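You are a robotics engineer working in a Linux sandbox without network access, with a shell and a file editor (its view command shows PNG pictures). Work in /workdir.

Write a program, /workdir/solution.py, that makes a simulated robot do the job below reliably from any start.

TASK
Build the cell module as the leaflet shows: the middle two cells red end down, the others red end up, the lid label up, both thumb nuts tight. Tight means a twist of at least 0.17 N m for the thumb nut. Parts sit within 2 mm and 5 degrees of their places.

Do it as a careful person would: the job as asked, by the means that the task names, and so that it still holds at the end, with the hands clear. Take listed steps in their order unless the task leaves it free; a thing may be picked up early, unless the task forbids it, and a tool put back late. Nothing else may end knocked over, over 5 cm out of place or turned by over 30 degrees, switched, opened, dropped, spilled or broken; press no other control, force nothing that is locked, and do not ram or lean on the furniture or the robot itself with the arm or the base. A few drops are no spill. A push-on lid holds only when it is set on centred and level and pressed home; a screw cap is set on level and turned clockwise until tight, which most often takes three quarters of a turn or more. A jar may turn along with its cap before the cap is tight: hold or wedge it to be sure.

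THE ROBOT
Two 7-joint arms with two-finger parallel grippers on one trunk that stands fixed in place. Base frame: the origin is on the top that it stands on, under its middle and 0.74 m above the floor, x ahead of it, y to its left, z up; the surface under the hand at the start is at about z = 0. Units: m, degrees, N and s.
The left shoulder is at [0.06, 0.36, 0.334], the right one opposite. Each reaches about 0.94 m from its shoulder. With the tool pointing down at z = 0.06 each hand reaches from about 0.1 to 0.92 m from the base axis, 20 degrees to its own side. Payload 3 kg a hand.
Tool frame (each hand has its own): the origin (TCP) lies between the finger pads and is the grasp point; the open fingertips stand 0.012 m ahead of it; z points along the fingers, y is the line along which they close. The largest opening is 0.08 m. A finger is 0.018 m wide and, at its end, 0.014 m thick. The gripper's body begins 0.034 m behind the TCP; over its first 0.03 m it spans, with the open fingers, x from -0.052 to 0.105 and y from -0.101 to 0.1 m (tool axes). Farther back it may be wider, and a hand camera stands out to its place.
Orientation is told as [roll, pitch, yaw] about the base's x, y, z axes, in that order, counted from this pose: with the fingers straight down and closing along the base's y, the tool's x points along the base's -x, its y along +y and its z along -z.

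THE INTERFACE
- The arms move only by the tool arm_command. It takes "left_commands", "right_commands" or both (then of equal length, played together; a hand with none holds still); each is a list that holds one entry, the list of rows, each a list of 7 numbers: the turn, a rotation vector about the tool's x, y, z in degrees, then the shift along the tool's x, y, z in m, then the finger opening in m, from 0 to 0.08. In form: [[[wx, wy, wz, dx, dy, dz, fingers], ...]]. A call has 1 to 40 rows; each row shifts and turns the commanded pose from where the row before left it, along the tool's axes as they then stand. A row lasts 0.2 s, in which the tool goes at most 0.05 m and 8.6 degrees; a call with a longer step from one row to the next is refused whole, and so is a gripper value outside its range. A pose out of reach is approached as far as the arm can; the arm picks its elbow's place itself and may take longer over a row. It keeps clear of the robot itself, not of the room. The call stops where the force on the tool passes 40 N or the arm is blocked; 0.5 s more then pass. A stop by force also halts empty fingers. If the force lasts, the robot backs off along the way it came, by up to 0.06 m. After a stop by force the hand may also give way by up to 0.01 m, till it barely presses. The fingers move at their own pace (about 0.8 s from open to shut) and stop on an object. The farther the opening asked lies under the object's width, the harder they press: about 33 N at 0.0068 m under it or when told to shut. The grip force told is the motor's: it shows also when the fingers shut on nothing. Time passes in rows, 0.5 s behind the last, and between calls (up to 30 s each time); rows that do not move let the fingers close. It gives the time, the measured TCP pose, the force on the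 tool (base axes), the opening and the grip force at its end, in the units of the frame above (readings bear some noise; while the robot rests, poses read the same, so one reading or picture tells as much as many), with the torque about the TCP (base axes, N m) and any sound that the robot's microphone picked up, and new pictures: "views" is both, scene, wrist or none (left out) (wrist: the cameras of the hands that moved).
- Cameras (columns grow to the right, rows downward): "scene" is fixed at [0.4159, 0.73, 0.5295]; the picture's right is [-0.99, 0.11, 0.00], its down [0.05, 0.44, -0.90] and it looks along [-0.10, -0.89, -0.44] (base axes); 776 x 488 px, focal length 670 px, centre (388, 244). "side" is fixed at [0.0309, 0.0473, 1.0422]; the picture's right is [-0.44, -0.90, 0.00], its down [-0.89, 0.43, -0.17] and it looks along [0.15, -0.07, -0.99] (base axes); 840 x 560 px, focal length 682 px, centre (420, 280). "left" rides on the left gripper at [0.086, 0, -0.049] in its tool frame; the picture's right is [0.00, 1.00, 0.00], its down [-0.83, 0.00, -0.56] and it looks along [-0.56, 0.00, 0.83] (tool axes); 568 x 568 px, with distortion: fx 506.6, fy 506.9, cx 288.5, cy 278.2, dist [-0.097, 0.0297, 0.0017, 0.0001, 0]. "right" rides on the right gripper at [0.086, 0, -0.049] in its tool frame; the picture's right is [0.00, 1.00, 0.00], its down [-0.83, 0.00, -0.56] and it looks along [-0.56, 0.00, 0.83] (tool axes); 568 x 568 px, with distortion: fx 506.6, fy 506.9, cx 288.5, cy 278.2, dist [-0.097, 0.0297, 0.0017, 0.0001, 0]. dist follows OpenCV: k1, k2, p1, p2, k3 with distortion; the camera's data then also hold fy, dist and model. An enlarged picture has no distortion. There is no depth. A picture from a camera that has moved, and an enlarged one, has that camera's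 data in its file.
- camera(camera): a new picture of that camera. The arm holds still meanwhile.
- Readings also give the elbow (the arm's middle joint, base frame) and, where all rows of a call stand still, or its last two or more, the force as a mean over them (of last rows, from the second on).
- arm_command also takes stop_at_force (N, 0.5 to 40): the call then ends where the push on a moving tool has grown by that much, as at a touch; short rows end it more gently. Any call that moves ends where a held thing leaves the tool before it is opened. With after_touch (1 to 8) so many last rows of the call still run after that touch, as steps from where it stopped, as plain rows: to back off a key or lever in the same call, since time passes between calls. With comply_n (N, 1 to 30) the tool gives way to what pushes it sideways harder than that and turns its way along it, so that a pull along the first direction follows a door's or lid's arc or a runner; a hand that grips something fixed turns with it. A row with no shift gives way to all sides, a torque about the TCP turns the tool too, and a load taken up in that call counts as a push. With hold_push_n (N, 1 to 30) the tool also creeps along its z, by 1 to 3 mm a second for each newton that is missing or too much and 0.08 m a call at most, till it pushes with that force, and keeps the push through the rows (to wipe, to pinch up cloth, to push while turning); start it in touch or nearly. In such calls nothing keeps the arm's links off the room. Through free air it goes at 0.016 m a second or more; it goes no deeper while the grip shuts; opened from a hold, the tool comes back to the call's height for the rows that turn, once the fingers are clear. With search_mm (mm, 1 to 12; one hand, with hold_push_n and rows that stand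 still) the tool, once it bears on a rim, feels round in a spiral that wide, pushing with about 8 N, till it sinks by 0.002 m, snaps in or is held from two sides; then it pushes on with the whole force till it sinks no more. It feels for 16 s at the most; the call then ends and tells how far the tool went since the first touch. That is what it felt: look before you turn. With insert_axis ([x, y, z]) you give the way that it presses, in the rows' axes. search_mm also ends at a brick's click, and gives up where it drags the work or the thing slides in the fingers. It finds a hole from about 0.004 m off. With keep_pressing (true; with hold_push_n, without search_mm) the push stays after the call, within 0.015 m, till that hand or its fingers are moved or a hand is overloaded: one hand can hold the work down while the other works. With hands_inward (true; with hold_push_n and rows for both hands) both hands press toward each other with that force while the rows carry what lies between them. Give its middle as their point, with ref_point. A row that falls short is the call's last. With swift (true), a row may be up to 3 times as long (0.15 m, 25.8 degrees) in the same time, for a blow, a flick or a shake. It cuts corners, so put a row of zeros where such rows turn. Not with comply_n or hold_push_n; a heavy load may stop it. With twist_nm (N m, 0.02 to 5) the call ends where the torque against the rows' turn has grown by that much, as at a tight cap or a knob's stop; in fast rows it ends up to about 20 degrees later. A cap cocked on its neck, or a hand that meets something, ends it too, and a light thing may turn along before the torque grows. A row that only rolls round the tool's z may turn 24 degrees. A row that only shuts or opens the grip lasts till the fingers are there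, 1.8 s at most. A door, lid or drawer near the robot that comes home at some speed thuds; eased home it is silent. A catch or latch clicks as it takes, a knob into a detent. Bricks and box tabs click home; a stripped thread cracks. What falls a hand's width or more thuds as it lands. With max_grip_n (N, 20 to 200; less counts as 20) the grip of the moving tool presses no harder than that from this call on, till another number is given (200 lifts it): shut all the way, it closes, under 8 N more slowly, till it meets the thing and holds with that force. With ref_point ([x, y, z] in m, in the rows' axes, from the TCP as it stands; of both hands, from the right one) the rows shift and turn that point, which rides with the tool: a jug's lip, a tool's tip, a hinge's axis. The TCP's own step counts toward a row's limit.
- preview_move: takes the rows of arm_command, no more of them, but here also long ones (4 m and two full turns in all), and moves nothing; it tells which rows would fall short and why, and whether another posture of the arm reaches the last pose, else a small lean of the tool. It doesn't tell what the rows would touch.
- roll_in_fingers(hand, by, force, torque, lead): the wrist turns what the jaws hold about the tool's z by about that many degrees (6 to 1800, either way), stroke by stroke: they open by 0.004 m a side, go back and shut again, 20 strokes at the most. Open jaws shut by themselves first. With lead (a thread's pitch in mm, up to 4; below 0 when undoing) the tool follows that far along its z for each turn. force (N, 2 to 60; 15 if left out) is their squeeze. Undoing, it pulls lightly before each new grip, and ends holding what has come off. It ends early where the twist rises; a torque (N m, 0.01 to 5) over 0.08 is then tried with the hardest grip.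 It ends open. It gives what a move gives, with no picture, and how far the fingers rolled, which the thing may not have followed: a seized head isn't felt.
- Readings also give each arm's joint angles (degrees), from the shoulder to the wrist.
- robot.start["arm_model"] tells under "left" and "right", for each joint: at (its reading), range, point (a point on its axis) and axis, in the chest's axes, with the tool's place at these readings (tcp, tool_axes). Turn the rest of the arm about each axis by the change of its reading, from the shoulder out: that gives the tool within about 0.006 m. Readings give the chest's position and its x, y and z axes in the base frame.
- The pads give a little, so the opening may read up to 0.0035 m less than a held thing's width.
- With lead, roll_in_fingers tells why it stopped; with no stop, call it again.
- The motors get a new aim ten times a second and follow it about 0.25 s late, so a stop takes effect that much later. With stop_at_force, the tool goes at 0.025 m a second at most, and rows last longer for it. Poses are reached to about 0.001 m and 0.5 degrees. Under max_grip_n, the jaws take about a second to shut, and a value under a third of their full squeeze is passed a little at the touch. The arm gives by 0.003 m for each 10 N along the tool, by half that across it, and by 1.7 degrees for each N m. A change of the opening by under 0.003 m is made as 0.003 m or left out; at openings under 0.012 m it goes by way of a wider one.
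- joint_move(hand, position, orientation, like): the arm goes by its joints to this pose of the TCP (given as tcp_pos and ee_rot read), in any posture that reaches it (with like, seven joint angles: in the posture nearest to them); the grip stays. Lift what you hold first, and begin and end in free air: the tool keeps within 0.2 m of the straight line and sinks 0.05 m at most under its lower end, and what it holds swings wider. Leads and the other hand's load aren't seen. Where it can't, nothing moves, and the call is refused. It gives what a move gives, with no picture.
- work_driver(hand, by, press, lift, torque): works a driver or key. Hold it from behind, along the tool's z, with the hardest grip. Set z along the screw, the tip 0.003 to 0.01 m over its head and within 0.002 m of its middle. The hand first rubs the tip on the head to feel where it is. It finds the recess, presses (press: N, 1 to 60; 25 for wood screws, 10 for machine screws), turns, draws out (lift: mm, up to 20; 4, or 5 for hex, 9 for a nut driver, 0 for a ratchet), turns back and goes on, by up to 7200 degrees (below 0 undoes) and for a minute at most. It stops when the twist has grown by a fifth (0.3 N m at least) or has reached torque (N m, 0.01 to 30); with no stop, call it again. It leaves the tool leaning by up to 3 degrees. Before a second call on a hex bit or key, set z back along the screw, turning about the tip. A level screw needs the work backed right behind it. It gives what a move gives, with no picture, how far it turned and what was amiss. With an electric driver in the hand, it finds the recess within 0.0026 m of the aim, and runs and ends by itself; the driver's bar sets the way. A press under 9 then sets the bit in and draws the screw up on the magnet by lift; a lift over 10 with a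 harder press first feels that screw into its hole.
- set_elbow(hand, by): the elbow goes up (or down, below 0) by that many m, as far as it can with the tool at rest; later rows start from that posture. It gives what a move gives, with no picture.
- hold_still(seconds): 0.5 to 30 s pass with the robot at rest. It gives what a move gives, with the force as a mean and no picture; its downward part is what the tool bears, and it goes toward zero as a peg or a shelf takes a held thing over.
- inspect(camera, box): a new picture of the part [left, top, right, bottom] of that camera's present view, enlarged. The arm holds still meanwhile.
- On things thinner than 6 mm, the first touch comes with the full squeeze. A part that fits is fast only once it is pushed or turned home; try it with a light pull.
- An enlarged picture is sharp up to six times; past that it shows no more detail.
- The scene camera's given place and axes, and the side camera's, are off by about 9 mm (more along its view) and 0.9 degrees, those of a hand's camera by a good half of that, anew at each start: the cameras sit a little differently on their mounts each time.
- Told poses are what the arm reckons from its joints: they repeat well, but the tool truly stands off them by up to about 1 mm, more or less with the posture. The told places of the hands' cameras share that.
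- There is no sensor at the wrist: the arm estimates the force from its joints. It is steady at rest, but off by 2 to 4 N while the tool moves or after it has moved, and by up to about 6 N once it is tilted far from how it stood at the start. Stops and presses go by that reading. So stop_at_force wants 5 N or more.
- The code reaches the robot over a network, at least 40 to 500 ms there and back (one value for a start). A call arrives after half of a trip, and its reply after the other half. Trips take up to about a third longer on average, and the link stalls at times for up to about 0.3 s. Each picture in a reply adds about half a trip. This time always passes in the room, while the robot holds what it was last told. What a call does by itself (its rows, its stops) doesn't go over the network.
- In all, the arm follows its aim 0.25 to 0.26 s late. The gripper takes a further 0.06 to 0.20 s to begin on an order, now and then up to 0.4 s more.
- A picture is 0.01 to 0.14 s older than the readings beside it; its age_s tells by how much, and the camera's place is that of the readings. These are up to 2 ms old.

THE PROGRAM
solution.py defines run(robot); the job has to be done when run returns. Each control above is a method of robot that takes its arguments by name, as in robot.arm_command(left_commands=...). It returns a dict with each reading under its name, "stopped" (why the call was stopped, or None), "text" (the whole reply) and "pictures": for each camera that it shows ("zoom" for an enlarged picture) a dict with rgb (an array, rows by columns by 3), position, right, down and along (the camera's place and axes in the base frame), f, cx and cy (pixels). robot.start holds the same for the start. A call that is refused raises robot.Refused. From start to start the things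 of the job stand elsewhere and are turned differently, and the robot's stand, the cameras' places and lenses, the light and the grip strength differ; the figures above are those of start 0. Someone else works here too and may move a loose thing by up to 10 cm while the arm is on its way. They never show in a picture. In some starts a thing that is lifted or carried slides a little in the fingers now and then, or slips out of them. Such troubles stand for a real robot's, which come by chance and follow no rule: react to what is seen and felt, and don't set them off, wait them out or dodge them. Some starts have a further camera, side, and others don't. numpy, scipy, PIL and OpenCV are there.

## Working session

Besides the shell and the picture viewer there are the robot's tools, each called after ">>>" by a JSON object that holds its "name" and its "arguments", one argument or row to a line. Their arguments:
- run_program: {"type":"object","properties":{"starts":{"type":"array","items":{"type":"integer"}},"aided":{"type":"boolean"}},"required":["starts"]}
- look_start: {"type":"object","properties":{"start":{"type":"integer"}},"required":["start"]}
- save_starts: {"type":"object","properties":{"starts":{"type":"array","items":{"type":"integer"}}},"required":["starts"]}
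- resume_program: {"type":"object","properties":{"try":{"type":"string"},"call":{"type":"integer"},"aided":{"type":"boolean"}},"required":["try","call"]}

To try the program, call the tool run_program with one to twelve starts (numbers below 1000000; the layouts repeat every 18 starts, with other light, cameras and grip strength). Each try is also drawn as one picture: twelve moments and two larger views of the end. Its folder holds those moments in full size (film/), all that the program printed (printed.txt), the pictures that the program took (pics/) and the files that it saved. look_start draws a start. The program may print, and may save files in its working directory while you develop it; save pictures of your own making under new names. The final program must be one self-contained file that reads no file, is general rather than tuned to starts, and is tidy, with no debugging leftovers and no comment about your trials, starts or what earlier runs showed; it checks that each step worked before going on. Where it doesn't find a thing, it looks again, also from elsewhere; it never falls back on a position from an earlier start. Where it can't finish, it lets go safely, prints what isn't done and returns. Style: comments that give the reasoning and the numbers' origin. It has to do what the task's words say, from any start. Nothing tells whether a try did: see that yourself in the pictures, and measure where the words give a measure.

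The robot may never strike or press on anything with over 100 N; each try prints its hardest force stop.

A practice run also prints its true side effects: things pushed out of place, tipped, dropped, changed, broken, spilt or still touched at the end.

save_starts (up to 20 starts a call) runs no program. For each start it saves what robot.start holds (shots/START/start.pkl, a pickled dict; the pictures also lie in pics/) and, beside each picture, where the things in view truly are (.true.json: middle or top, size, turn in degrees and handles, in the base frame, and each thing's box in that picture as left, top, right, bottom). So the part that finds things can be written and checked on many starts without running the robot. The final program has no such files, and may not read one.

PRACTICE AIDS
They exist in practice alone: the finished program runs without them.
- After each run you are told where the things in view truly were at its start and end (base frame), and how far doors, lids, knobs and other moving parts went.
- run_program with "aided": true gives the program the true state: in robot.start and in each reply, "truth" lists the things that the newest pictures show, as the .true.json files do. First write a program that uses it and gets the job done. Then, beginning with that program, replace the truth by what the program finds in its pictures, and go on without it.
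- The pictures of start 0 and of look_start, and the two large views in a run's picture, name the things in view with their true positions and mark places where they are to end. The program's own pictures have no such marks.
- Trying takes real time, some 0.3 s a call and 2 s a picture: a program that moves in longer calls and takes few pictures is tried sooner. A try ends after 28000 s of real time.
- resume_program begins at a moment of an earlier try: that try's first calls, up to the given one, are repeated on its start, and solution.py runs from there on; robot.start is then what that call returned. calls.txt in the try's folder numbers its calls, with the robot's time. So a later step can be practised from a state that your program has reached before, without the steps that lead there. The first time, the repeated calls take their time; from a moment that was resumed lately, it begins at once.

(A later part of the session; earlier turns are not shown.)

```bash
cd /workdir; cat src/p0* src/p2* src/p5*
```

```text
"""Builds the cell module: six cells, the contact plate, the lid and two thumb nuts.

The hand cameras find the parts by colour and fit edge models of them; each camera's mount is
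calibrated on the way. A sphere model of the arms picks grasps and paths that keep off the room.
Lengths are in m and angles in radians, unless a name or a comment says otherwise.
"""
import contextlib
import copy
import itertools
from dataclasses import dataclass, replace
from functools import cached_property

import cv2
import numpy as np
from scipy.ndimage import distance_transform_edt, map_coordinates
from scipy.spatial.distance import cdist
from scipy.spatial.transform import Rotation

HANDS = ("left", "right")
UP = np.array([0.0, 0.0, 1.0])
DEG = np.pi / 180


# ---------------------------------------------------------------- poses (4 x 4 matrices)

def turn(axis, angle):
    """Rotation matrices about the x, y or z axis (0, 1, 2), for one angle or an array of them."""
    angle = np.asarray(angle, float)
    out = np.zeros(angle.shape + (3, 3))
    i, j = (axis + 1) % 3, (axis + 2) % 3
    out[..., axis, axis] = 1
    out[..., i, i] = out[..., j, j] = np.cos(angle)
    out[..., j, i] = np.sin(angle)
    out[..., i, j] = -np.sin(angle)
    return out


def pose(place=(0, 0, 0), axes=np.eye(3)):
    place, axes = np.asarray(place, float), np.asarray(axes, float)
    out = np.zeros(np.broadcast_shapes(place.shape[:-1], axes.shape[:-2]) + (4, 4))
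    out[..., :3, :3], out[..., :3, 3], out[..., 3, 3] = axes, place, 1
    return out


def nudge(six):
    """The pose of a shift (first three numbers) and a rotation vector (last three)."""
    return pose(six[:3], Rotation.from_rotvec(six[3:]).as_matrix())


def apply(frame, points):
    return points @ np.swapaxes(frame[..., :3, :3], -1, -2) + frame[..., None, :3, 3]


def raised(frame, by):
    return pose(UP * by) @ frame


def unit(v):
    return v / np.maximum(np.linalg.norm(v, axis=-1, keepdims=True), 1e-12)


def apart(a, b):
    """Distance and angle between two poses."""
    return (np.linalg.norm(a[:3, 3] - b[:3, 3]),
            Rotation.from_matrix(a[:3, :3].T @ b[:3, :3]).magnitude())


def alike(a, b, distance, angle):
    return np.less(apart(a, b), (distance, angle)).all()


def between(a, b, stride=0.02, swing=10 * DEG):
    """Evenly spaced poses from a to b."""
    distance, angle = apart(a, b)
    shares = np.linspace(0, 1, int(max(distance / stride, angle / swing)) + 2)[:, None]
    twist = Rotation.from_matrix(b[:3, :3] @ a[:3, :3].T).as_rotvec()
    return pose(a[:3, 3] + shares * (b - a)[:3, 3], Rotation.from_rotvec(shares * twist).as_matrix() @ a[:3, :3])


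def heading(frame):
    return np.arctan2(frame[1, 0], frame[0, 0])


inv = np.linalg.inv
FINGERS_DOWN = np.diag([-1.0, 1.0, -1.0])


def tool_pose(place, yaw, lean=0.0):
    """Fingers down, closing level. A lean above 0 lifts the camera's side of the hand."""
    return pose(place, turn(2, yaw) @ turn(1, lean) @ FINGERS_DOWN)


# ---------------------------------------------------------------- the parts' shapes

WOOD, GREEN, RED, ORANGE, BRASS, GREY, ANY = range(7)      # grey takes in black, white and steel
MM = 0.001
FLIP = turn(0, np.pi)


class Kind:
    """A part's shape in its own frame. The builders take mm, as measured in calibrated close-ups.

    width: what the fingers close on.
    bodies: boxes and upright cylinders, as centre, half sizes, whether round, and colour.
    edges: points on its edges, as place, tangent, outward way, and how squarely that must face the eye.
    rods: upright cylinders whose outlines make further edges, as x, y, radius, low and high.
    """

    def __init__(self, name, colour=ANY, width=0.0, is_round=False):
        self.name, self.colour, self.width, self.is_round = name, colour, width * MM, is_round
        self.bodies, self.edges, self.rods = np.zeros((0, 8)), np.zeros((0, 11)), []
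        self.held = self

    def in_fingers(self):
        """A copy to draw the edges on that count while it is held. A round outline mirrors what is near,
        and so misleads as to the distance."""
        self.held = copy.copy(self)
        self.held.edges, self.held.rods = np.zeros((0, 11)), []
        return self.held

    def add(self, bodies):
        self.bodies = np.vstack([self.bodies, bodies])
        centres, halves = self.bodies[:, :3], self.bodies[:, 3:6]
        self.corners = np.array(list(itertools.product(*zip((centres - halves).min(0), (centres + halves).max(0)))))
        self.radius = np.linalg.norm(self.corners, axis=1).max()

    def body(self, x, y, length, width, low, high, colour, is_round=False):
        sizes = np.array([x, y, (low + high) / 2, length / 2, width / 2, (high - low) / 2]) * MM
        self.add([[*sizes, is_round, colour]])

    def barrel(self, x, y, radius, low, high, colour):
        self.body(x, y, 2 * radius, 2 * radius, low, high, colour, True)

    def line(self, a, b):
        a, b = np.array([a, b], float) * MM
        count = int(np.linalg.norm(b - a) / 0.005) + 2
        points = np.linspace(a, b, 2 * count + 1)[1::2]
        self.edges = np.vstack([self.edges, np.c_[points, np.tile([*unit(b - a), 0, 0, 0, -1, 1], (count, 1))]])

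    def rectangle(self, x, length, width, *heights):
        corners = np.array([(1, 1), (-1, 1), (-1, -1), (1, -1)]) * (length / 2, width / 2) + (x, 0)
        for a, b in zip(corners, np.roll(corners, 1, 0)):
            for z in heights:
                self.line((*a, z), (*b, z))
            if np.ptp(heights) > 20:
                self.line((*a, min(heights)), (*a, max(heights)))

    def ring(self, x, y, radius, z, facing=(-1, 1)):
        count = 12 if radius < 6 else 24
        axes = turn(2, np.arange(count) * 2 * np.pi / count)
        points = ((x, y, z) + radius * axes[..., 0]) * MM
        self.edges = np.vstack([self.edges, np.c_[points, axes[..., 1], axes[..., 0], np.tile(facing, (count, 1))]])

    def rod(self, x, y, radius, low, high):
        self.rods.append(np.array([x, y, radius, low, high]) * MM)

    def carrying(self, other, seat):
        """This shape with another one on it. A slab hides most of it, and so lends it edges and colour."""
        both = copy.copy(self)
        both.held = both
        both.add(np.c_[apply(seat, other.bodies[:, :3]), other.bodies[:, 3:]])
        if not other.is_round:
            both.edges = np.vstack([self.edges, np.c_[apply(seat, other.edges[:, :3]), other.edges[:, 3:]]])
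            both.colour, both.width = other.colour, other.width
        return both


POST_X = (-49, 49)
POCKETS = [(x, y) for x in (0, -25, 25) for y in (-12.5, 12.5)]      # the middle two come first
HOLES = [(x, y) for x in (-50, 0, 50) for y in (-25, 25)]            # of the block that cells come in


def make_case():
    kind = Kind("case", GREY, 10.8)
    kind.body(0, 0, 116, 54, 0, 43.5, GREY)
    kind.rectangle(0, 116, 54, 0, 43.5)
    for x, y in POCKETS:
        # Of a pocket's bevelled mouth, the outer edge shows on the near side and the inner on the far.
        kind.ring(x, y, 11.55, 43.5, (0.3, 1))
        kind.ring(x, y, 10.7, 42.5, (-1, -0.2))
    for x in POST_X:
        kind.barrel(x, 0, 5.4, 43.5, 73.5, GREY)
        kind.barrel(x, 0, 3, 73.5, 102.5, GREY)
        kind.rod(x, 0, 5.4, 46, 72)
        kind.rod(x, 0, 3, 79, 100)
        kind.ring(x, 0, 2, 102.5)
    return kind


def make_slab(name, colour, height, marks):
    kind = Kind(name, colour, 54)
    kind.body(0, 0, 116, 54, 0, height, colour)
    kind.rectangle(0, 116, 54, 0, height)
    for x in POST_X:
        kind.ring(x, 0, 3.5, height)
    for x, length, width in marks:
        kind.body(x, 0, length, width, height - 1, height + 0.1, GREY)
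        kind.rectangle(x, length, width, height)
    return kind


def make_cell():
    """Its origin is its middle and z points to the red end."""
    kind = Kind("cell", GREEN, 21, True)
    kind.barrel(0, 0, 10.5, -33.8, 27, GREEN)
    kind.barrel(0, 0, 10.5, 27, 33.8, RED)
    kind.barrel(0, 0, 4, 33, 35, ANY)
    kind.barrel(0, 0, 8.5, -35, -33, GREY)
    kind.rod(0, 0, 10.5, -31, 31)
    kind.ring(0, 0, 4, 35)
    kind.ring(0, 0, 8.5, -35)
    kind.ring(0, 0, 10.5, 27, (0.2, 1))
    for z in (-33.5, 33.5):
        kind.ring(0, 0, 10.5, z, (-1, 0))
    held = kind.in_fingers()
    for radius, z in ((10.5, -33.6), (10.5, 27), (10.5, 33.5), (8.5, -35), (4, 35)):
        held.ring(0, 0, radius, z, (0 if radius > 10 else -1, 1))
    return kind


def make_nut():
    """A knurled wheel on a hub."""
    kind = Kind("nut", BRASS, 24.4, True)
    kind.barrel(0, 0, 12.2, 3, 13, BRASS)
    kind.barrel(0, 0, 7.2, 0, 3, BRASS)
    kind.barrel(0, 0, 3.8, -0.1, 13.1, ANY)
    kind.ring(0, 0, 3.8, 13)
    kind.ring(0, 0, 12.2, 12.3)
    kind.ring(0, 0, 11.7, 2.9, (0.2, 1))
    held = kind.in_fingers()
    held.ring(0, 0, 3.8, 13)
    held.ring(0, 0, 11.6, 13)
    held.ring(0, 0, 11.6, 3.5, (0.2, 1))
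    for shape in (kind, held):
        shape.ring(0, 0, 3.8, 0)
        shape.ring(0, 0, 7, 0)
    return kind


def make_block():
    kind = Kind("block", WOOD)
    kind.body(0, 0, 150, 96, 0, 24, WOOD)
    kind.rectangle(0, 150, 96, 0, 24)
    for x, y in HOLES:
        kind.ring(x, y, 12.5, 24)
    return kind


def make_fingers(opening):
    kind = Kind("fingers")
    for side in (-1, 1):
        kind.body(0, side * (opening / MM / 2 + 15), 20, 30, -34, 12.5, ANY)
    return kind


CASE, CELL, NUT, BLOCK = make_case(), make_cell(), make_nut(), make_block()
PLATE = make_slab("plate", ORANGE, 8, [(x, 16, 44) for x in (-25, 0, 25)])
LID = make_slab("lid", GREY, 12, [(0, 66, 40)])
SLABS = (PLATE, LID)


@dataclass(eq=False)
class Thing:
    kind: Kind
    frame: np.ndarray
    error: float = 1.0       # how far off its place may be
    trust: float = 0.0       # grows with each picture that bears it out

    @property
    def place(self):
        return self.frame[:3, 3]

    def at(self, frame):
        return Thing(self.kind, frame)

    def seen_from(self, tool):
        return self.at(inv(tool) @ self.frame)

    def distance(self, points):
        """From points to its surface, less a margin for how well its place is known."""
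        out = np.linalg.norm(points - self.place, axis=1) - self.kind.radius
        near, bodies = out < 0.09, self.kind.bodies[:, None]
        own = np.abs((points[near] - self.place) @ self.frame[:3, :3] - bodies[..., :3])
        own[..., :2] = np.where(bodies[..., 6:7] > 0, np.hypot(own[..., :1], own[..., 1:2]) * (1, 0), own[..., :2])
        out[near] = np.linalg.norm(np.maximum(own - bodies[..., 3:6], 0), axis=2).min(0)
        return out - min(self.error, 0.008) / 2

    def cast(self, eye, rays, grow=0.0):
        """How far each ray goes till it meets this thing (inf if it never does), and the colour there."""
        bodies, axes = self.kind.bodies, self.frame[:3, :3]
        start = (eye - self.place) @ axes - bodies[:, None, :3]
        ways, half = rays @ axes + 1e-9, bodies[:, None, 3:6] + grow
        a, b = (-half - start) / ways, (half - start) / ways
        near, far = np.minimum(a, b).max(-1), np.maximum(a, b).min(-1)
        level = (ways[:, :2] ** 2).sum(-1)
        middle = -(start[..., :2] * ways[:, :2]).sum(-1) / level
        span = np.sqrt(np.maximum(0, middle ** 2 - ((start[..., :2] ** 2).sum(-1) - half[..., 0] ** 2) / level))
        span = np.where(bodies[:, 6:7] > 0, span, np.inf)
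        near, far = np.maximum(near, middle - span), np.minimum(far, middle + span)
        near[(near >= far) | (far < 0)] = np.inf
        return near.min(0), bodies[near.argmin(0), 7].astype(int)

    def outline(self, eye):
        """Points on the edges that face the eye, and their tangents, in the thing's own frame."""
        eye, edges = (eye - self.place) @ self.frame[:3, :3], self.kind.edges
        facing = (unit(eye - edges[:, :3]) * edges[:, 6:9]).sum(1)
        out = [edges[(facing >= edges[:, 9]) & (facing <= edges[:, 10]), :6]]
        for x, y, radius, low, high in self.kind.rods:
            way = eye[:2] - (x, y)
            if np.hypot(*way) > 2.5 * radius:
                for side in (-1, 1):
                    angle = np.arctan2(way[1], way[0]) + side * np.arccos(radius / np.hypot(*way))
                    foot = (x + radius * np.cos(angle), y + radius * np.sin(angle))
                    out.append([(*foot, z, *UP) for z in np.arange(low, high + 1e-6, 0.003)])
        out = np.vstack(out)
        return out[:, :3], out[:, 3:]


# ---------------------------------------------------------------- driving the robot

class Setback(Exception):
    """A step did not work out; the caller looks again and decides anew."""


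class NoWay(Setback):
    """The robot refused a move, and stayed where it was."""


LIGHT_GRIP, FULL_GRIP = 20, 200      # N: the least and the most that the grip can be limited to


class Rig:
    """The robot's controls in terms of poses. Each hand's commanded pose is tracked in aim."""

    def __init__(self, robot):
        self.robot, self.now = robot, robot.start
        self.arms = {hand: Arm(hand, robot.start) for hand in HANDS}
        self.aim = {hand: self.tool(hand) for hand in HANDS}
        self.opening = dict.fromkeys(HANDS, 0.08)

    def tool(self, hand):
        axes = Rotation.from_euler("xyz", self.now[hand + "_ee_rot"], degrees=True).as_matrix()
        return pose(self.now[hand + "_tcp_pos"], axes @ FINGERS_DOWN)

    def joints(self, hand):
        return self.arms[hand].joints(self.now[hand + "_joint angles"])

    def width(self, hand):
        return self.now[hand + "_opening"]

    def is_at(self, hand, q):
        return np.abs(self.joints(hand) - q).max() < 1.5 * DEG

    def rest(self):
        self.now = self.robot.hold_still(seconds=0.5)

    def picture(self, hand):
        self.rest()
        return self.robot.camera(camera=hand)["pictures"][hand]

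    def play(self, hand, poses, **options):
        """Plays one row, of 0.2 s, for each pose. Returns why the tool didn't get there, if it didn't."""
        at, rows = self.aim[hand], []
        for goal in poses:
            # Rows are taken to 0.1 mm, so each one also makes up for the rounding of the one before.
            step = inv(at) @ goal
            twist, shift = Rotation.from_matrix(step[:3, :3]).as_rotvec(degrees=True).round(1), step[:3, 3].round(4)
            at = at @ nudge(np.r_[shift, twist * DEG])
            rows.append(np.r_[twist, shift, self.opening[hand]].tolist())
        for first in range(0, len(rows), 40):
            try:
                self.now = self.robot.arm_command(**{hand + "_commands": [rows[first:first + 40]]}, **options)
            except self.robot.Refused as refusal:
                self.aim[hand] = self.tool(hand)
                raise NoWay(f"a move was refused: {refusal}") from None
            if self.now["stopped"]:
                break
        fault = self.now["stopped"] or (None if alike(self.tool(hand), at, 0.012, 4 * DEG) else "it fell short")
        self.aim[hand] = self.tool(hand) if fault or "commanded pose is now" in self.now["text"] else at
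        return fault

    def glide(self, hand, *goals, speed=0.12, **options):
        legs = [between(a, b, 0.2 * speed, 8 * DEG)[1:] for a, b in zip([self.aim[hand], *goals], goals)]
        return self.play(hand, np.concatenate(legs), **options)

    def roll(self, hand, angle, feed=0.0):
        """Turns the tool about its z and feeds it along that; such rows may turn by 24 degrees."""
        shares = np.linspace(0, 1, int(abs(angle) / (23 * DEG)) + 2)[1:]
        if fault := self.play(hand, self.aim[hand] @ pose(np.outer(shares, UP * feed), turn(2, shares * angle))):
            raise Setback(f"a turn was stopped: {fault}")

    def grip(self, hand, opening, force=FULL_GRIP):
        self.opening[hand] = opening
        self.play(hand, [self.aim[hand]], max_grip_n=force)

    def swing(self, hand, path):
        """Moves by the joints through the postures of a path."""
        arm = self.arms[hand]
        for a, b in zip(path, path[1:]):
            # joint_move leaves the straight joint line if the tool strays or sags, so cut such moves up.
            for parts in range(1, 9):
                tcp = arm.frames(np.linspace(a, b, 8 * parts + 1))[-1][:, :3, 3]
                pieces = [tcp[8 * k:8 * k + 9] for k in range(parts)]
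                if all(np.linalg.norm(p - np.linspace(p[0], p[-1], 9), axis=1).max() < 0.15
                       and p[:, 2].min() > min(p[0, 2], p[-1, 2]) - 0.035 for p in pieces):
                    break
            for q in np.linspace(a, b, parts + 1)[1:]:
                goal = arm.frames(q)[-1]
                angles = Rotation.from_matrix(goal[:3, :3] @ FINGERS_DOWN).as_euler("xyz", degrees=True)
                try:
                    reply = self.robot.joint_move(hand=hand, position=goal[:3, 3].tolist(),
                                                  orientation=angles.tolist(), like=arm.reading(q).tolist())
                except self.robot.Refused as refusal:
                    raise NoWay(f"a move was refused: {refusal}") from None
                self.now, self.aim[hand] = reply, goal
                if reply["stopped"]:
                    self.rest()
                    self.aim[hand] = self.tool(hand)
                    raise Setback(f"a move was stopped: {reply['stopped']}")
```

```bash
cd /workdir; cat src/p3* src/p4*
```

```text
# ---------------------------------------------------------------- pictures

# Where a hand's camera should sit in the tool frame; the true mount is fitted as a correction to it.
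MOUNT = pose((0.086, 0, -0.0488), Rotation.from_euler("xyz", [-34.2, 0, 90], degrees=True).as_matrix())
MOUNT_SPREAD = np.array([0.005] * 3 + [0.7 * DEG] * 3)


class Lens:
    """What is learnt about one hand's camera: its mount and the colour that it gives the table."""

    def __init__(self, picture):
        self.fix, self.wood = np.zeros(6), None
        self.matrix = np.array([[picture["f"], 0, picture["cx"]], [0, picture["fy"], picture["cy"]], [0, 0, 1]])
        self.dist = np.array(picture["dist"], float)
        self.size = np.array(picture["rgb"].shape[1::-1])

    def balance(self, views):
        """Takes the table's colour from views that show mostly table: the commonest warm tone."""
        tones = np.log(np.vstack([view.smooth[::6, ::6].reshape(-1, 3) for view in views]) + 4)
        tones = tones[(tones[:, 0] - tones[:, 2] > 0.25) & (tones[:, 1] > 4)]
        for _ in range(3):
            self.wood = np.median(tones, 0)
            tones = tones[np.ptp(tones - self.wood, axis=1) < 0.12]


class View:
    def __init__(self, picture, tool, opening, lens):
        self.lens, self.rgb = lens, picture["rgb"]
        # The picture's axes are told more finely than the tool's.
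        axes = Rotation.from_matrix(np.stack([picture[k] for k in ("right", "down", "along")], 1)).as_matrix()
        self.tool = pose(tool[:3, 3], axes @ MOUNT[:3, :3].T)
        self.fingers = Thing(make_fingers(opening), self.tool)
        self.smooth = cv2.GaussianBlur(self.rgb.astype(np.float32), (0, 0), 0.8)
        self.aim()

    @cached_property
    def colours(self):
        """Each pixel's colour class. Hues are log ratios against the table's, so light and cast drop out.

        The borders run midway between the clouds that the parts' pixels make in that plane, where
        plain grey lies at (-0.18, 0.28) and the table, lit or in shadow, at (0, 0).
        """
        tones = np.log(self.smooth + 4) - self.lens.wood
        red, blue, light = tones[..., 0] - tones[..., 1], tones[..., 2] - tones[..., 1], tones[..., :2].mean(2)
        aside, cool = red + 0.65 * blue, blue - red
        rules = {ANY: self.smooth[..., :2].min(2) > 245,      # glare on metal
                 RED: aside > 0.35,
                 GREEN: (aside < -0.22) & (red < -0.28),
                 ORANGE: (red > 0.18 - 0.18 * blue) & (blue < -0.1),
                 BRASS: (blue < -0.3 - 1.5 * red) & (blue < -0.1),
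                 GREY: (cool > 0.16) | (cool > -0.15) & (light < -1.25)}
        # In the darkest places the hue is mere grain.
        return np.where(light < -2.1, GREY, np.select(list(rules.values()), list(rules), WOOD)).astype(np.uint8)

    def aim(self):
        self.camera = self.tool @ MOUNT @ nudge(self.lens.fix)
        self.eye = self.camera[:3, 3]

    def project(self, points, camera=None):
        camera = self.camera if camera is None else camera
        seen = (points - camera[:3, 3]) @ camera[:3, :3]
        x, y = np.moveaxis(np.clip(seen[..., :2] / np.maximum(seen[..., 2:], 1e-3), -1, 1), -1, 0)
        k1, k2, p1, p2, k3 = self.lens.dist
        r = x * x + y * y
        gain = 1 + r * (k1 + r * (k2 + r * k3))
        bent = np.stack([x * gain + 2 * p1 * x * y + p2 * (r + 2 * x * x),
                         y * gain + p1 * (r + 2 * y * y) + 2 * p2 * x * y], -1)
        return bent * np.diag(self.lens.matrix)[:2] + self.lens.matrix[:2, 2]

    def shows(self, pixels, border=0):
        return ((pixels >= border) & (pixels <= self.lens.size - 1 - border)).all(-1)

    def rays(self, pixels):
        flat = cv2.undistortPoints(np.reshape(pixels, (-1, 1, 2)).astype(float), self.lens.matrix, self.lens.dist)
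        return unit(np.c_[flat[:, 0], np.ones(len(flat))]) @ self.camera[:3, :3].T

    def scale(self, point):
        """Pixels to the metre at a point."""
        return self.lens.matrix[0, 0] / max(0.02, (point - self.eye) @ self.camera[:3, 2])

    def ground(self, pixels, height):
        """Where the rays through these pixels come down to a height."""
        rays = self.rays(pixels)
        return self.eye + rays * ((height - self.eye[2]) / np.minimum(rays[..., 2:], -0.05))

    def depth(self, rays, things, grow=0.0):
        """How far each ray goes till it meets a finger or one of the things."""
        out = np.full(len(rays), np.inf)
        for thing in [self.fingers, *things]:
            way, reach = thing.place - self.eye, thing.kind.radius + grow
            near = way @ way - (rays @ way) ** 2 < reach ** 2
            if near.any():
                out[near] = np.minimum(out[near], thing.cast(self.eye, rays[near], grow)[0])
        return out

    def find_edges(self, thing, others, reach):
        """Looks within reach pixels across each visible edge of a thing for the sharpest change of colour.

        Gives the edge points in the thing's frame, their normals in the picture, the pixels found,
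        and how many points were looked for.
        """
        own, tangents = thing.outline(self.eye)
        points = apply(thing.frame, own)
        pixels, ways = self.project(points), points - self.eye
        along = unit(self.project(apply(thing.frame, own + 1e-4 * tangents)) - pixels)
        # A bevel's inner edge lies up to 2.5 mm deep in its body, which has no bevels.
        front = np.minimum(thing.cast(self.eye, unit(ways))[0] + 0.0025, self.depth(unit(ways), others, 0.001) + 0.001)
        keep = self.shows(pixels, reach + 3) & (front > np.linalg.norm(ways, axis=1))
        own, pixels, along = own[keep], pixels[keep], along[keep]
        normals = along[:, ::-1] * (1, -1)
        # Two edges that run side by side within 3 pixels blur into one.
        gaps = pixels[:, None] - pixels
        twins = ((np.abs(along @ along.T) > 0.95) & (np.abs((gaps * normals).sum(-1)) < 3)
                 & (np.abs((gaps * along).sum(-1)) < 8) & (np.abs(own[:, None, 2] - own[:, 2]) > 0.004)
                 & (np.abs(tangents[keep, 2]) < 0.5)).any(1)
        own, pixels, along, normals = own[~twins], pixels[~twins], along[~twins], normals[~twins]
        if not len(own):
            return own, normals, pixels, 0
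        steps = np.arange(-reach - 1, reach + 1.01, 0.5)
        profile = 0
        for aside in (-1.5, 0, 1.5):
            at = ((pixels + aside * along)[:, None] + steps[:, None] * normals[:, None]).astype(np.float32)
            profile = profile + cv2.remap(self.smooth, at[..., 0], at[..., 1], cv2.INTER_LINEAR) / 3
        # The grain grows with the root of the brightness, so slopes are measured against that.
        slope = np.linalg.norm(profile[:, 2:] - profile[:, :-2], axis=2) / np.sqrt(profile[:, 1:-1].mean(2) + 10)
        best = (slope[:, 1:-1] * np.exp(-0.5 * (steps[2:-2] / reach) ** 2)).argmax(1)
        a, b, c = (slope[np.arange(len(best)), best + k] for k in range(3))
        found = (b >= a) & (b >= c) & (b > 0.5)
        offset = steps[best + 2] + 0.25 * (a - c) / np.minimum(a - 2 * b + c, -1e-6)
        return own[found], normals[found], (pixels + offset[:, None] * normals)[found], len(own)

    def match(self, thing, others, reach=0.0):
        """Slides a thing level by up to reach, to where the colours in and round its outline agree best."""
        corners = self.project(apply(thing.frame, thing.kind.corners))
        step = max(1, int(np.sqrt(np.ptp(corners, axis=0).prod()) / 26))
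        low, high = corners.min(0).astype(int) - 2 * step, corners.max(0).astype(int) + 3 * step
        grid = np.stack(np.meshgrid(*map(np.arange, low, high, (step, step))), -1)
        pixels = grid.reshape(-1, 2)
        rays = self.rays(pixels)
        depth, colour = thing.cast(self.eye, rays)
        inside = np.isfinite(depth)
        around = cv2.dilate(inside.reshape(grid.shape[:2]).astype(np.uint8), np.ones((5, 5))).ravel() > 0
        if is_upright_cell(thing):      # its foot may be hidden in the block
            inside &= self.eye[2] + np.where(inside, depth, 0) * rays[:, 2] > 0.026
        alike = [other for other in others if other.kind.colour == thing.kind.colour]
        free = (self.shows(pixels) & np.isinf(self.depth(rays, alike, 0.002))
                & ~(self.depth(rays, [other for other in others if other not in alike]) < depth))
        seen, around = inside & free, around & np.isinf(depth) & self.shows(pixels)
        around &= np.isinf(self.depth(rays, [other for other in others if other.kind is not BLOCK], 0.002))
        if seen.sum() < 15:
            return Match(thing, 0, 0, 0)
        span = np.unique(np.round(np.linspace(-1, 1, 15) * reach * self.scale(thing.place)).astype(int))
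        shifts = np.stack(np.meshgrid(span, span), -1).reshape(-1, 1, 2)

        def colours_at(chosen):
            u, v = np.clip(pixels[chosen] + shifts, 0, self.lens.size - 1).T
            return self.colours[v, u]

        # Small patches, such as a cell's end, count for more than their area.
        patches = [seen & (colour == c) for c in range(ANY)]
        shares = [np.isin(colours_at(patch), (c, ANY) if c in (BRASS, GREY) else c).sum(0) / max(1, patch.sum())
                  for c, patch in enumerate(patches)]
        agree = np.average(shares, 0, [np.sqrt(patch.sum()) + 1e-9 for patch in patches])
        outside = colours_at(around)
        score = agree * (1 - (outside == thing.kind.colour).sum(0) / max(20, around.sum()))
        best = (score - 1e-4 * np.abs(shifts).sum((1, 2))).argmax()
        middle = apply(thing.frame, thing.kind.corners).mean(0)
        before, after = self.ground(self.project(middle) + np.array([(0, 0), shifts[best, 0]]), middle[2])
        return Match(thing.at(pose(after - before) @ thing.frame), score[best], seen.sum() / inside.sum(),
                     (outside[:, best] == WOOD).sum() / max(1, around.sum()))


@dataclass
class Match:
    thing: Thing
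    score: float             # how well the colours agree, 0 to 1
    seen: float              # the share of the thing that is in sight
    on_table: float          # the share of its surroundings that looks like table
    support: float = 0.0     # the share of its edges that were found


def is_upright_cell(thing):
    return thing.kind is CELL and abs(thing.frame[2, 2]) > 0.9


def spins_freely(thing):
    return thing.kind.is_round and abs(thing.frame[2, 2]) > 0.9


def refine(views, thing, others, spread, reaches=(5, 3, 2), about=None, sightings=None):
    """Fits a thing's pose to its edges. Gives the thing so placed and the share of its edges that fit.

    spread tells how far it is likely to be off, as shifts along the axes of the frame about, and turns
    round them. Given where it seems to be in each view (sightings), the camera's mount is fitted too.
    """
    lens, calibrate = views[0].lens, sightings is not None
    spread = np.r_[spread, MOUNT_SPREAD if calibrate else []]
    x = np.r_[np.zeros(6), lens.fix if calibrate else []]
    about = pose(thing.place) if about is None else about

    def placed(x):
        return about @ nudge(x[:6]) @ inv(about) @ thing.frame

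    def misses(x):
        frame, mount = placed(x), MOUNT @ nudge(x[6:] if calibrate else lens.fix)
        return np.concatenate([((view.project(apply(frame, own), view.tool @ mount) - pixels) * normals).sum(1)
                               for view, (own, normals, pixels, _) in zip(views, edges)])

    for reach in reaches:
        guesses, sightings = sightings or [thing.at(placed(x))] * len(views), None
        edges = [view.find_edges(guess, others, reach) for view, guess in zip(views, guesses)]
        miss = misses(x)
        slopes = np.stack([(misses(x + step) - miss) / 1e-6 for step in 1e-6 * np.eye(len(x))], 1)
        change = np.zeros(len(x))
        for scale in (np.inf, reach / 2, reach / 3, reach / 4, reach / 4):
            weights = 1 / (1 + ((miss + slopes @ change) / scale) ** 2)
            normal = slopes.T * weights @ slopes + np.diag(spread ** -2.0)
            change = -np.linalg.solve(normal, slopes.T @ (weights * miss) + x / spread ** 2)
        x = x + change
        if calibrate:
            lens.fix = x[6:]
            for view in views:
                view.aim()
    support = (np.abs(misses(x)) < 1).sum() / max(10, sum(count for *_, count in edges))
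    return thing.at(placed(x)), support


# ---------------------------------------------------------------- what lies where

LYING = turn(1, np.pi / 2)
# How each kind can rest on a surface: its axes, its origin's height, and the headings to try.
# Whether a nut is upside down shows only close up, in the fingers.
RESTS = {"cell": [(np.eye(3), 0.035, [0]), (FLIP, 0.035, [0]), (LYING, 0.0105, range(0, 360, 15))],
         "nut": [(np.eye(3), 0, [0]), (FLIP, 0.013, []), (LYING, 0.012, range(0, 360, 30))],
         "plate": [(np.eye(3), 0, range(0, 180, 15))],
         "lid": [(np.eye(3), 0, range(0, 180, 15))],
         "case": [(np.eye(3), 0, range(-90, 90, 15))]}
RESTING = np.array([0.005, 0.005, 0.0003, 1e-4, 1e-4, 5 * DEG])      # a resting thing only slides and spins
HOLE_FLOOR = 0.006       # cells in the block stand this much higher


def spun(thing, angle):
    return thing.at(pose(thing.place, turn(2, angle) @ thing.frame[:3, :3]))


def make_robot(arms):
    """The robot's fixed parts, which hide some of the table: the trunk's foot and the arms' columns."""
    kind = Kind("robot", GREY)
    kind.barrel(0, 0, 47, 0, 60, GREY)
    kind.body(-10, 0, 175, 65, 55, 97, GREY)
    for arm in arms.values():
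        x, y, _ = arm.foot / MM
        kind.barrel(x, y, 75, 0, 330, GREY)
        kind.body(x - 75, y, 160, 190, 0, 90, GREY)
    return Thing(kind, np.eye(4))


class UnseenRoom:
    """What is allowed for before the first look round: a leaflet anywhere ahead, and walls as near as
    they can be, which is just beyond the arms as they stand or the room that they need to turn in."""

    def __init__(self, rig):
        spheres = [arm.spheres(rig.joints(hand), finger_spheres(0.08)) for hand, arm in rig.arms.items()]
        far = max(0.62, *((centres[:, 0] + radii).max() for centres, radii, _ in spheres))
        wide = max(0.51, *((np.abs(centres[:, 1]) + radii).max() for centres, radii, _ in spheres))
        right = max(0.51, (spheres[1][1] - spheres[1][0][:, 1]).max())
        self.solids = [box((0.3, -3, -1), (3, 3, 0.29)), box((far, -3, -1), (3, 3, 3)),
                       box((-3, -3, -1), (3, -right, 3)), box((-3, wide, -1), (3, 3, 3))]


class Room:
    """The table's open part, and what stands round it: leaflets and walls. Mapped in cells of 1 cm."""
    CORNER, CELLS, STEP = np.array([-0.3, -1.4, 0.0]), (130, 260, 50), 0.01

    def __init__(self, views, things=()):
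        x, y, z = (low + self.STEP * np.arange(count) for low, count in zip(self.CORNER, self.CELLS))
        points = np.stack(np.meshgrid(x, y, [0], indexing="ij"), -1)[:, :, 0]
        bare = np.zeros(points.shape[:2], np.uint8)
        for view in views:
            pixels = view.project(points)
            shown = view.shows(pixels) & ((points - view.eye) @ view.camera[:3, 2] > 0)
            u, v = pixels[shown].astype(int).T
            bare[shown] |= cv2.erode((view.colours == WOOD).astype(np.uint8), np.ones((5, 5)))[v, u]
        for thing in things:      # what hides the table next to a leaflet is not to be taken for part of it
            bare[thing.distance(points.reshape(-1, 3)).reshape(bare.shape) < 0.015] = 1
        bare = cv2.morphologyEx(bare, cv2.MORPH_OPEN, np.ones((3, 3)))
        # No part hides a square of 15 cm, so what does is a leaflet, a wall or the table's end.
        hidden = cv2.morphologyEx(1 - bare, cv2.MORPH_OPEN, np.ones((15, 15)))
        self.open = cv2.dilate(hidden, np.ones((5, 5))) * (1 - bare) == 0
        # The leaflets are 0.265 high and lean away from the robot by 30 degrees; take 0.28 and 27.
        ahead = ~self.open & (x > 0.25)[:, None]
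        height = np.minimum(0.28, (np.cumsum(ahead, 0) - 0.5) * self.STEP / np.tan(27 * DEG)) * ahead
        height = cv2.dilate(height, np.ones((1, 5)))      # one that stands askew also leans sideways
        self.field = distance_transform_edt(z >= height[..., None]) * self.STEP - 0.008

        def table_end(places, shown):
            """Where most rows of the map that reach farthest leave the table."""
            ends = np.where(shown, places, -np.inf).max(1)
            return np.median(ends[ends > ends.max() - 0.08])

        # A wall is taken to stand wherever the table ends, or is lost from sight, ahead and at the sides.
        self.solids = [self, box((table_end(x, bare.T), -3, -1), (3, 3, 3), 0.012),
                       box((-3, -3, -1), (3, -table_end(-y, bare), 3), 0.012),
                       box((-3, table_end(y, bare), -1), (3, 3, 3), 0.012)]
        self.points = points[cv2.erode(self.open.astype(np.uint8), np.ones((9, 9))) > 0]

    def is_open(self, point):
        i, j = np.round((point[:2] - self.CORNER[:2]) / self.STEP).astype(int)
        return 0 <= i < self.CELLS[0] and 0 <= j < self.CELLS[1] and self.open[i, j]

    def distance(self, points):
        return map_coordinates(self.field, ((points - self.CORNER) / self.STEP).T, order=1, mode="nearest")


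class Scene:
    """The loose things, kept up to date from each new picture."""

    def __init__(self, arms, room):
        self.robot, self.room, self.things = make_robot(arms), room, []
        self.kinds = [CASE, LID, PLATE, CELL, NUT]      # those that are looked for
        self.bearing = 0.0       # the case's last heading: its ends look alike, but are filled in turn

    def build_up(self, seats):
        """From now on the case is taken to carry the parts of these seats."""
        self.kinds[0] = CASE
        for seat in seats:
            self.kinds[0] = self.kinds[0].carrying(seat.kind, seat.now)
        for case in self.all("case"):
            case.kind = self.kinds[0]

    def all(self, name):
        return sorted((thing for thing in self.things if thing.kind.name == name), key=lambda thing: -thing.trust)

    def beside(self, thing, held=None):
        return [other for other in (self.robot, held, *self.things) if other is not None and other is not thing]

    @contextlib.contextmanager
    def without(self, thing, *instead):
        things = self.things
        self.things = [other for other in things if other is not thing] + list(instead)
        yield
        self.things = things

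    def settled(self, thing):
        """An upright cell stands on the table, unless it is in the block."""
        if not is_upright_cell(thing):
            return thing
        in_block = any((np.abs(apply(inv(block.frame), thing.place[None])[0, :2]) < (0.07, 0.043)).all()
                       for block in self.all("block"))
        return thing.at(raised(thing.frame, 0.035 + HOLE_FLOOR * in_block - thing.place[2]))

    def home_in(self, view, thing, others, reach):
        """Closes in on a thing from a guess: by its colours first, by its edges last."""
        turns = not spins_freely(thing)
        best = view.match(thing, others, reach)
        for angle in (8 * DEG, 4 * DEG, 2 * DEG):
            reach = max(reach / 3, 0.002)
            guess = self.settled(best.thing)
            best = max((view.match(spun(guess, a), others, reach) for a in ((0, -angle, angle) if turns else (0,))),
                       key=lambda match: match.score)
        if best.score < 0.3:
            return best
        thing, support = refine([view], best.thing, others, RESTING)
        return replace(view.match(thing, others), support=support)

    def update(self, view, held=None, colours=(GREY, ORANGE, GREEN, BRASS)):
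        """Follows the known things that should show in this view, then looks for new ones."""
        for case in self.all("case")[:1]:
            self.bearing = heading(case.frame)
        for thing in sorted(self.things, key=lambda thing: np.linalg.norm(thing.place - view.eye)):
            others = self.beside(thing, held)
            if thing.kind is BLOCK or view.match(thing, others).seen < 0.6:
                continue
            found = self.home_in(view, thing, others, min(0.02, 0.004 + 2 * thing.error))
            if found.seen > 0.5 and believable(found):
                self.adopt(thing, found, view)
            elif view.match(thing, others).seen > 0.8:
                self.things.remove(thing)
        for colour in colours:
            self.discover(view, [kind for kind in self.kinds if kind.colour == colour], held)
        self.follow_block(view, held)

    def adopt(self, thing, found, view):
        # A place is good to about 1.5 % of the distance that it was seen from; of a part, to less.
        error = 0.015 * np.linalg.norm(thing.place - view.eye) / found.seen ** 2
        if error < 1.3 * thing.error or np.linalg.norm(found.thing.place - thing.place) > error + thing.error:
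            thing.frame, thing.error = found.thing.frame, error
        thing.trust += found.score * found.support

    def discover(self, view, kinds, held):
        """Tries the kinds on each patch of their colour that no known thing accounts for."""
        left = cv2.medianBlur((view.colours == kinds[0].colour).astype(np.uint8), 3)[::2, ::2].copy()

        def strike(things):
            v, u = np.nonzero(left)
            if len(u):
                rays = view.rays(2 * np.c_[u, v])
                left[v, u] = np.isinf(view.depth(rays, things, 0.003)) & (rays[:, 2] < -0.2)

        strike([thing for thing in self.beside(None, held) if thing.kind is not BLOCK])
        width = cv2.distanceTransform(np.pad(left, 1), cv2.DIST_L2, 5)[1:-1, 1:-1]
        v, u = np.nonzero((width > 1.5) & (width == cv2.dilate(width, np.ones((9, 9)))))
        for k in np.argsort(-width[v, u]):
            pixel = 2 * np.array([u[k], v[k]])
            spot = view.ground(pixel, 0.02)[0]
            half_width = 2 * width[v[k], u[k]] / view.scale(spot)
            if (not left[v[k], u[k]] or not 0.004 < half_width < 0.055 or view.scale(spot) < 650
                    or not self.room.is_open(spot)):
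                continue
            cv2.circle(left, (int(u[k]), int(v[k])), int(2 * width[v[k], u[k]]), 0, -1)
            others, trials = self.beside(None, held), []
            for kind in kinds:
                for axes, height, headings in RESTS[kind.name]:
                    middle = height + kind.corners[:, 2].mean() * 0.5
                    place = (*view.ground(pixel, middle)[0, :2], height)
                    yaws = np.array(headings) * DEG + self.bearing * (kind.name == "case")
                    guesses = [Thing(kind, pose(place, turn(2, yaw) @ axes)) for yaw in yaws]
                    rough = max((view.match(guess, others, 0.7 * kind.radius) for guess in guesses),
                                key=lambda match: match.score, default=None)
                    if rough and rough.score > 0.35 and rough.on_table > 0.2:
                        trials.append(self.home_in(view, rough.thing, others, 0.01))
            best = max(trials, key=lambda match: match.score * match.support, default=None)
            if best and best.score > 0.62 and best.support > 0.3 and best.seen > 0.7 and best.on_table > 0.4:
                self.adopt(best.thing, best, view)
                self.things.append(best.thing)
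                strike([best.thing])

    def follow_block(self, view, held):
        """The block has the table's colour, so it is told by the cells in its holes and by its edges."""
        cells = [thing for thing in self.things if is_upright_cell(thing)]
        block = next(iter(self.all("block")), None)
        others, guesses = self.beside(block, held), [block] if block else []
        if len(cells) > 1:
            holes, places = np.c_[np.array(HOLES) * MM, np.zeros(6)], np.array([(*c.place[:2], 0) for c in cells])
            frames = np.array([pose(places[a], turn(2, np.arctan2(*(places[b] - places[a])[1::-1])))
                               @ inv(pose(p, turn(2, np.arctan2(*(q - p)[1::-1]))))
                               for a, b in itertools.combinations(range(len(cells)), 2)
                               for p, q in itertools.permutations(holes, 2)])
            misses = cdist(apply(frames, holes).reshape(-1, 3), places).reshape(len(frames), 6, -1).min(1)
            filled = np.maximum(0, 1 - (misses / 0.012) ** 2).sum(1)
            for k in np.argsort(-filled)[:12]:
                if filled[k] > max(1.5, filled.max() - 0.5):
                    guesses.append(Thing(BLOCK, frames[k]))
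        fits = [refine([view], guess, others, RESTING, reaches=(8, 5, 3, 2)) for guess in guesses
                if view.shows(view.project(guess.place), 20)]
        found, support = max(fits, key=lambda fit: fit[1], default=(None, 0))
        if support > 0.35:
            if not block:
                self.things.append(block := found)
            self.adopt(block, Match(found, 1, 1, 1, support), view)


def believable(match):
    return match.score > 0.5 and match.support > 0.2
```

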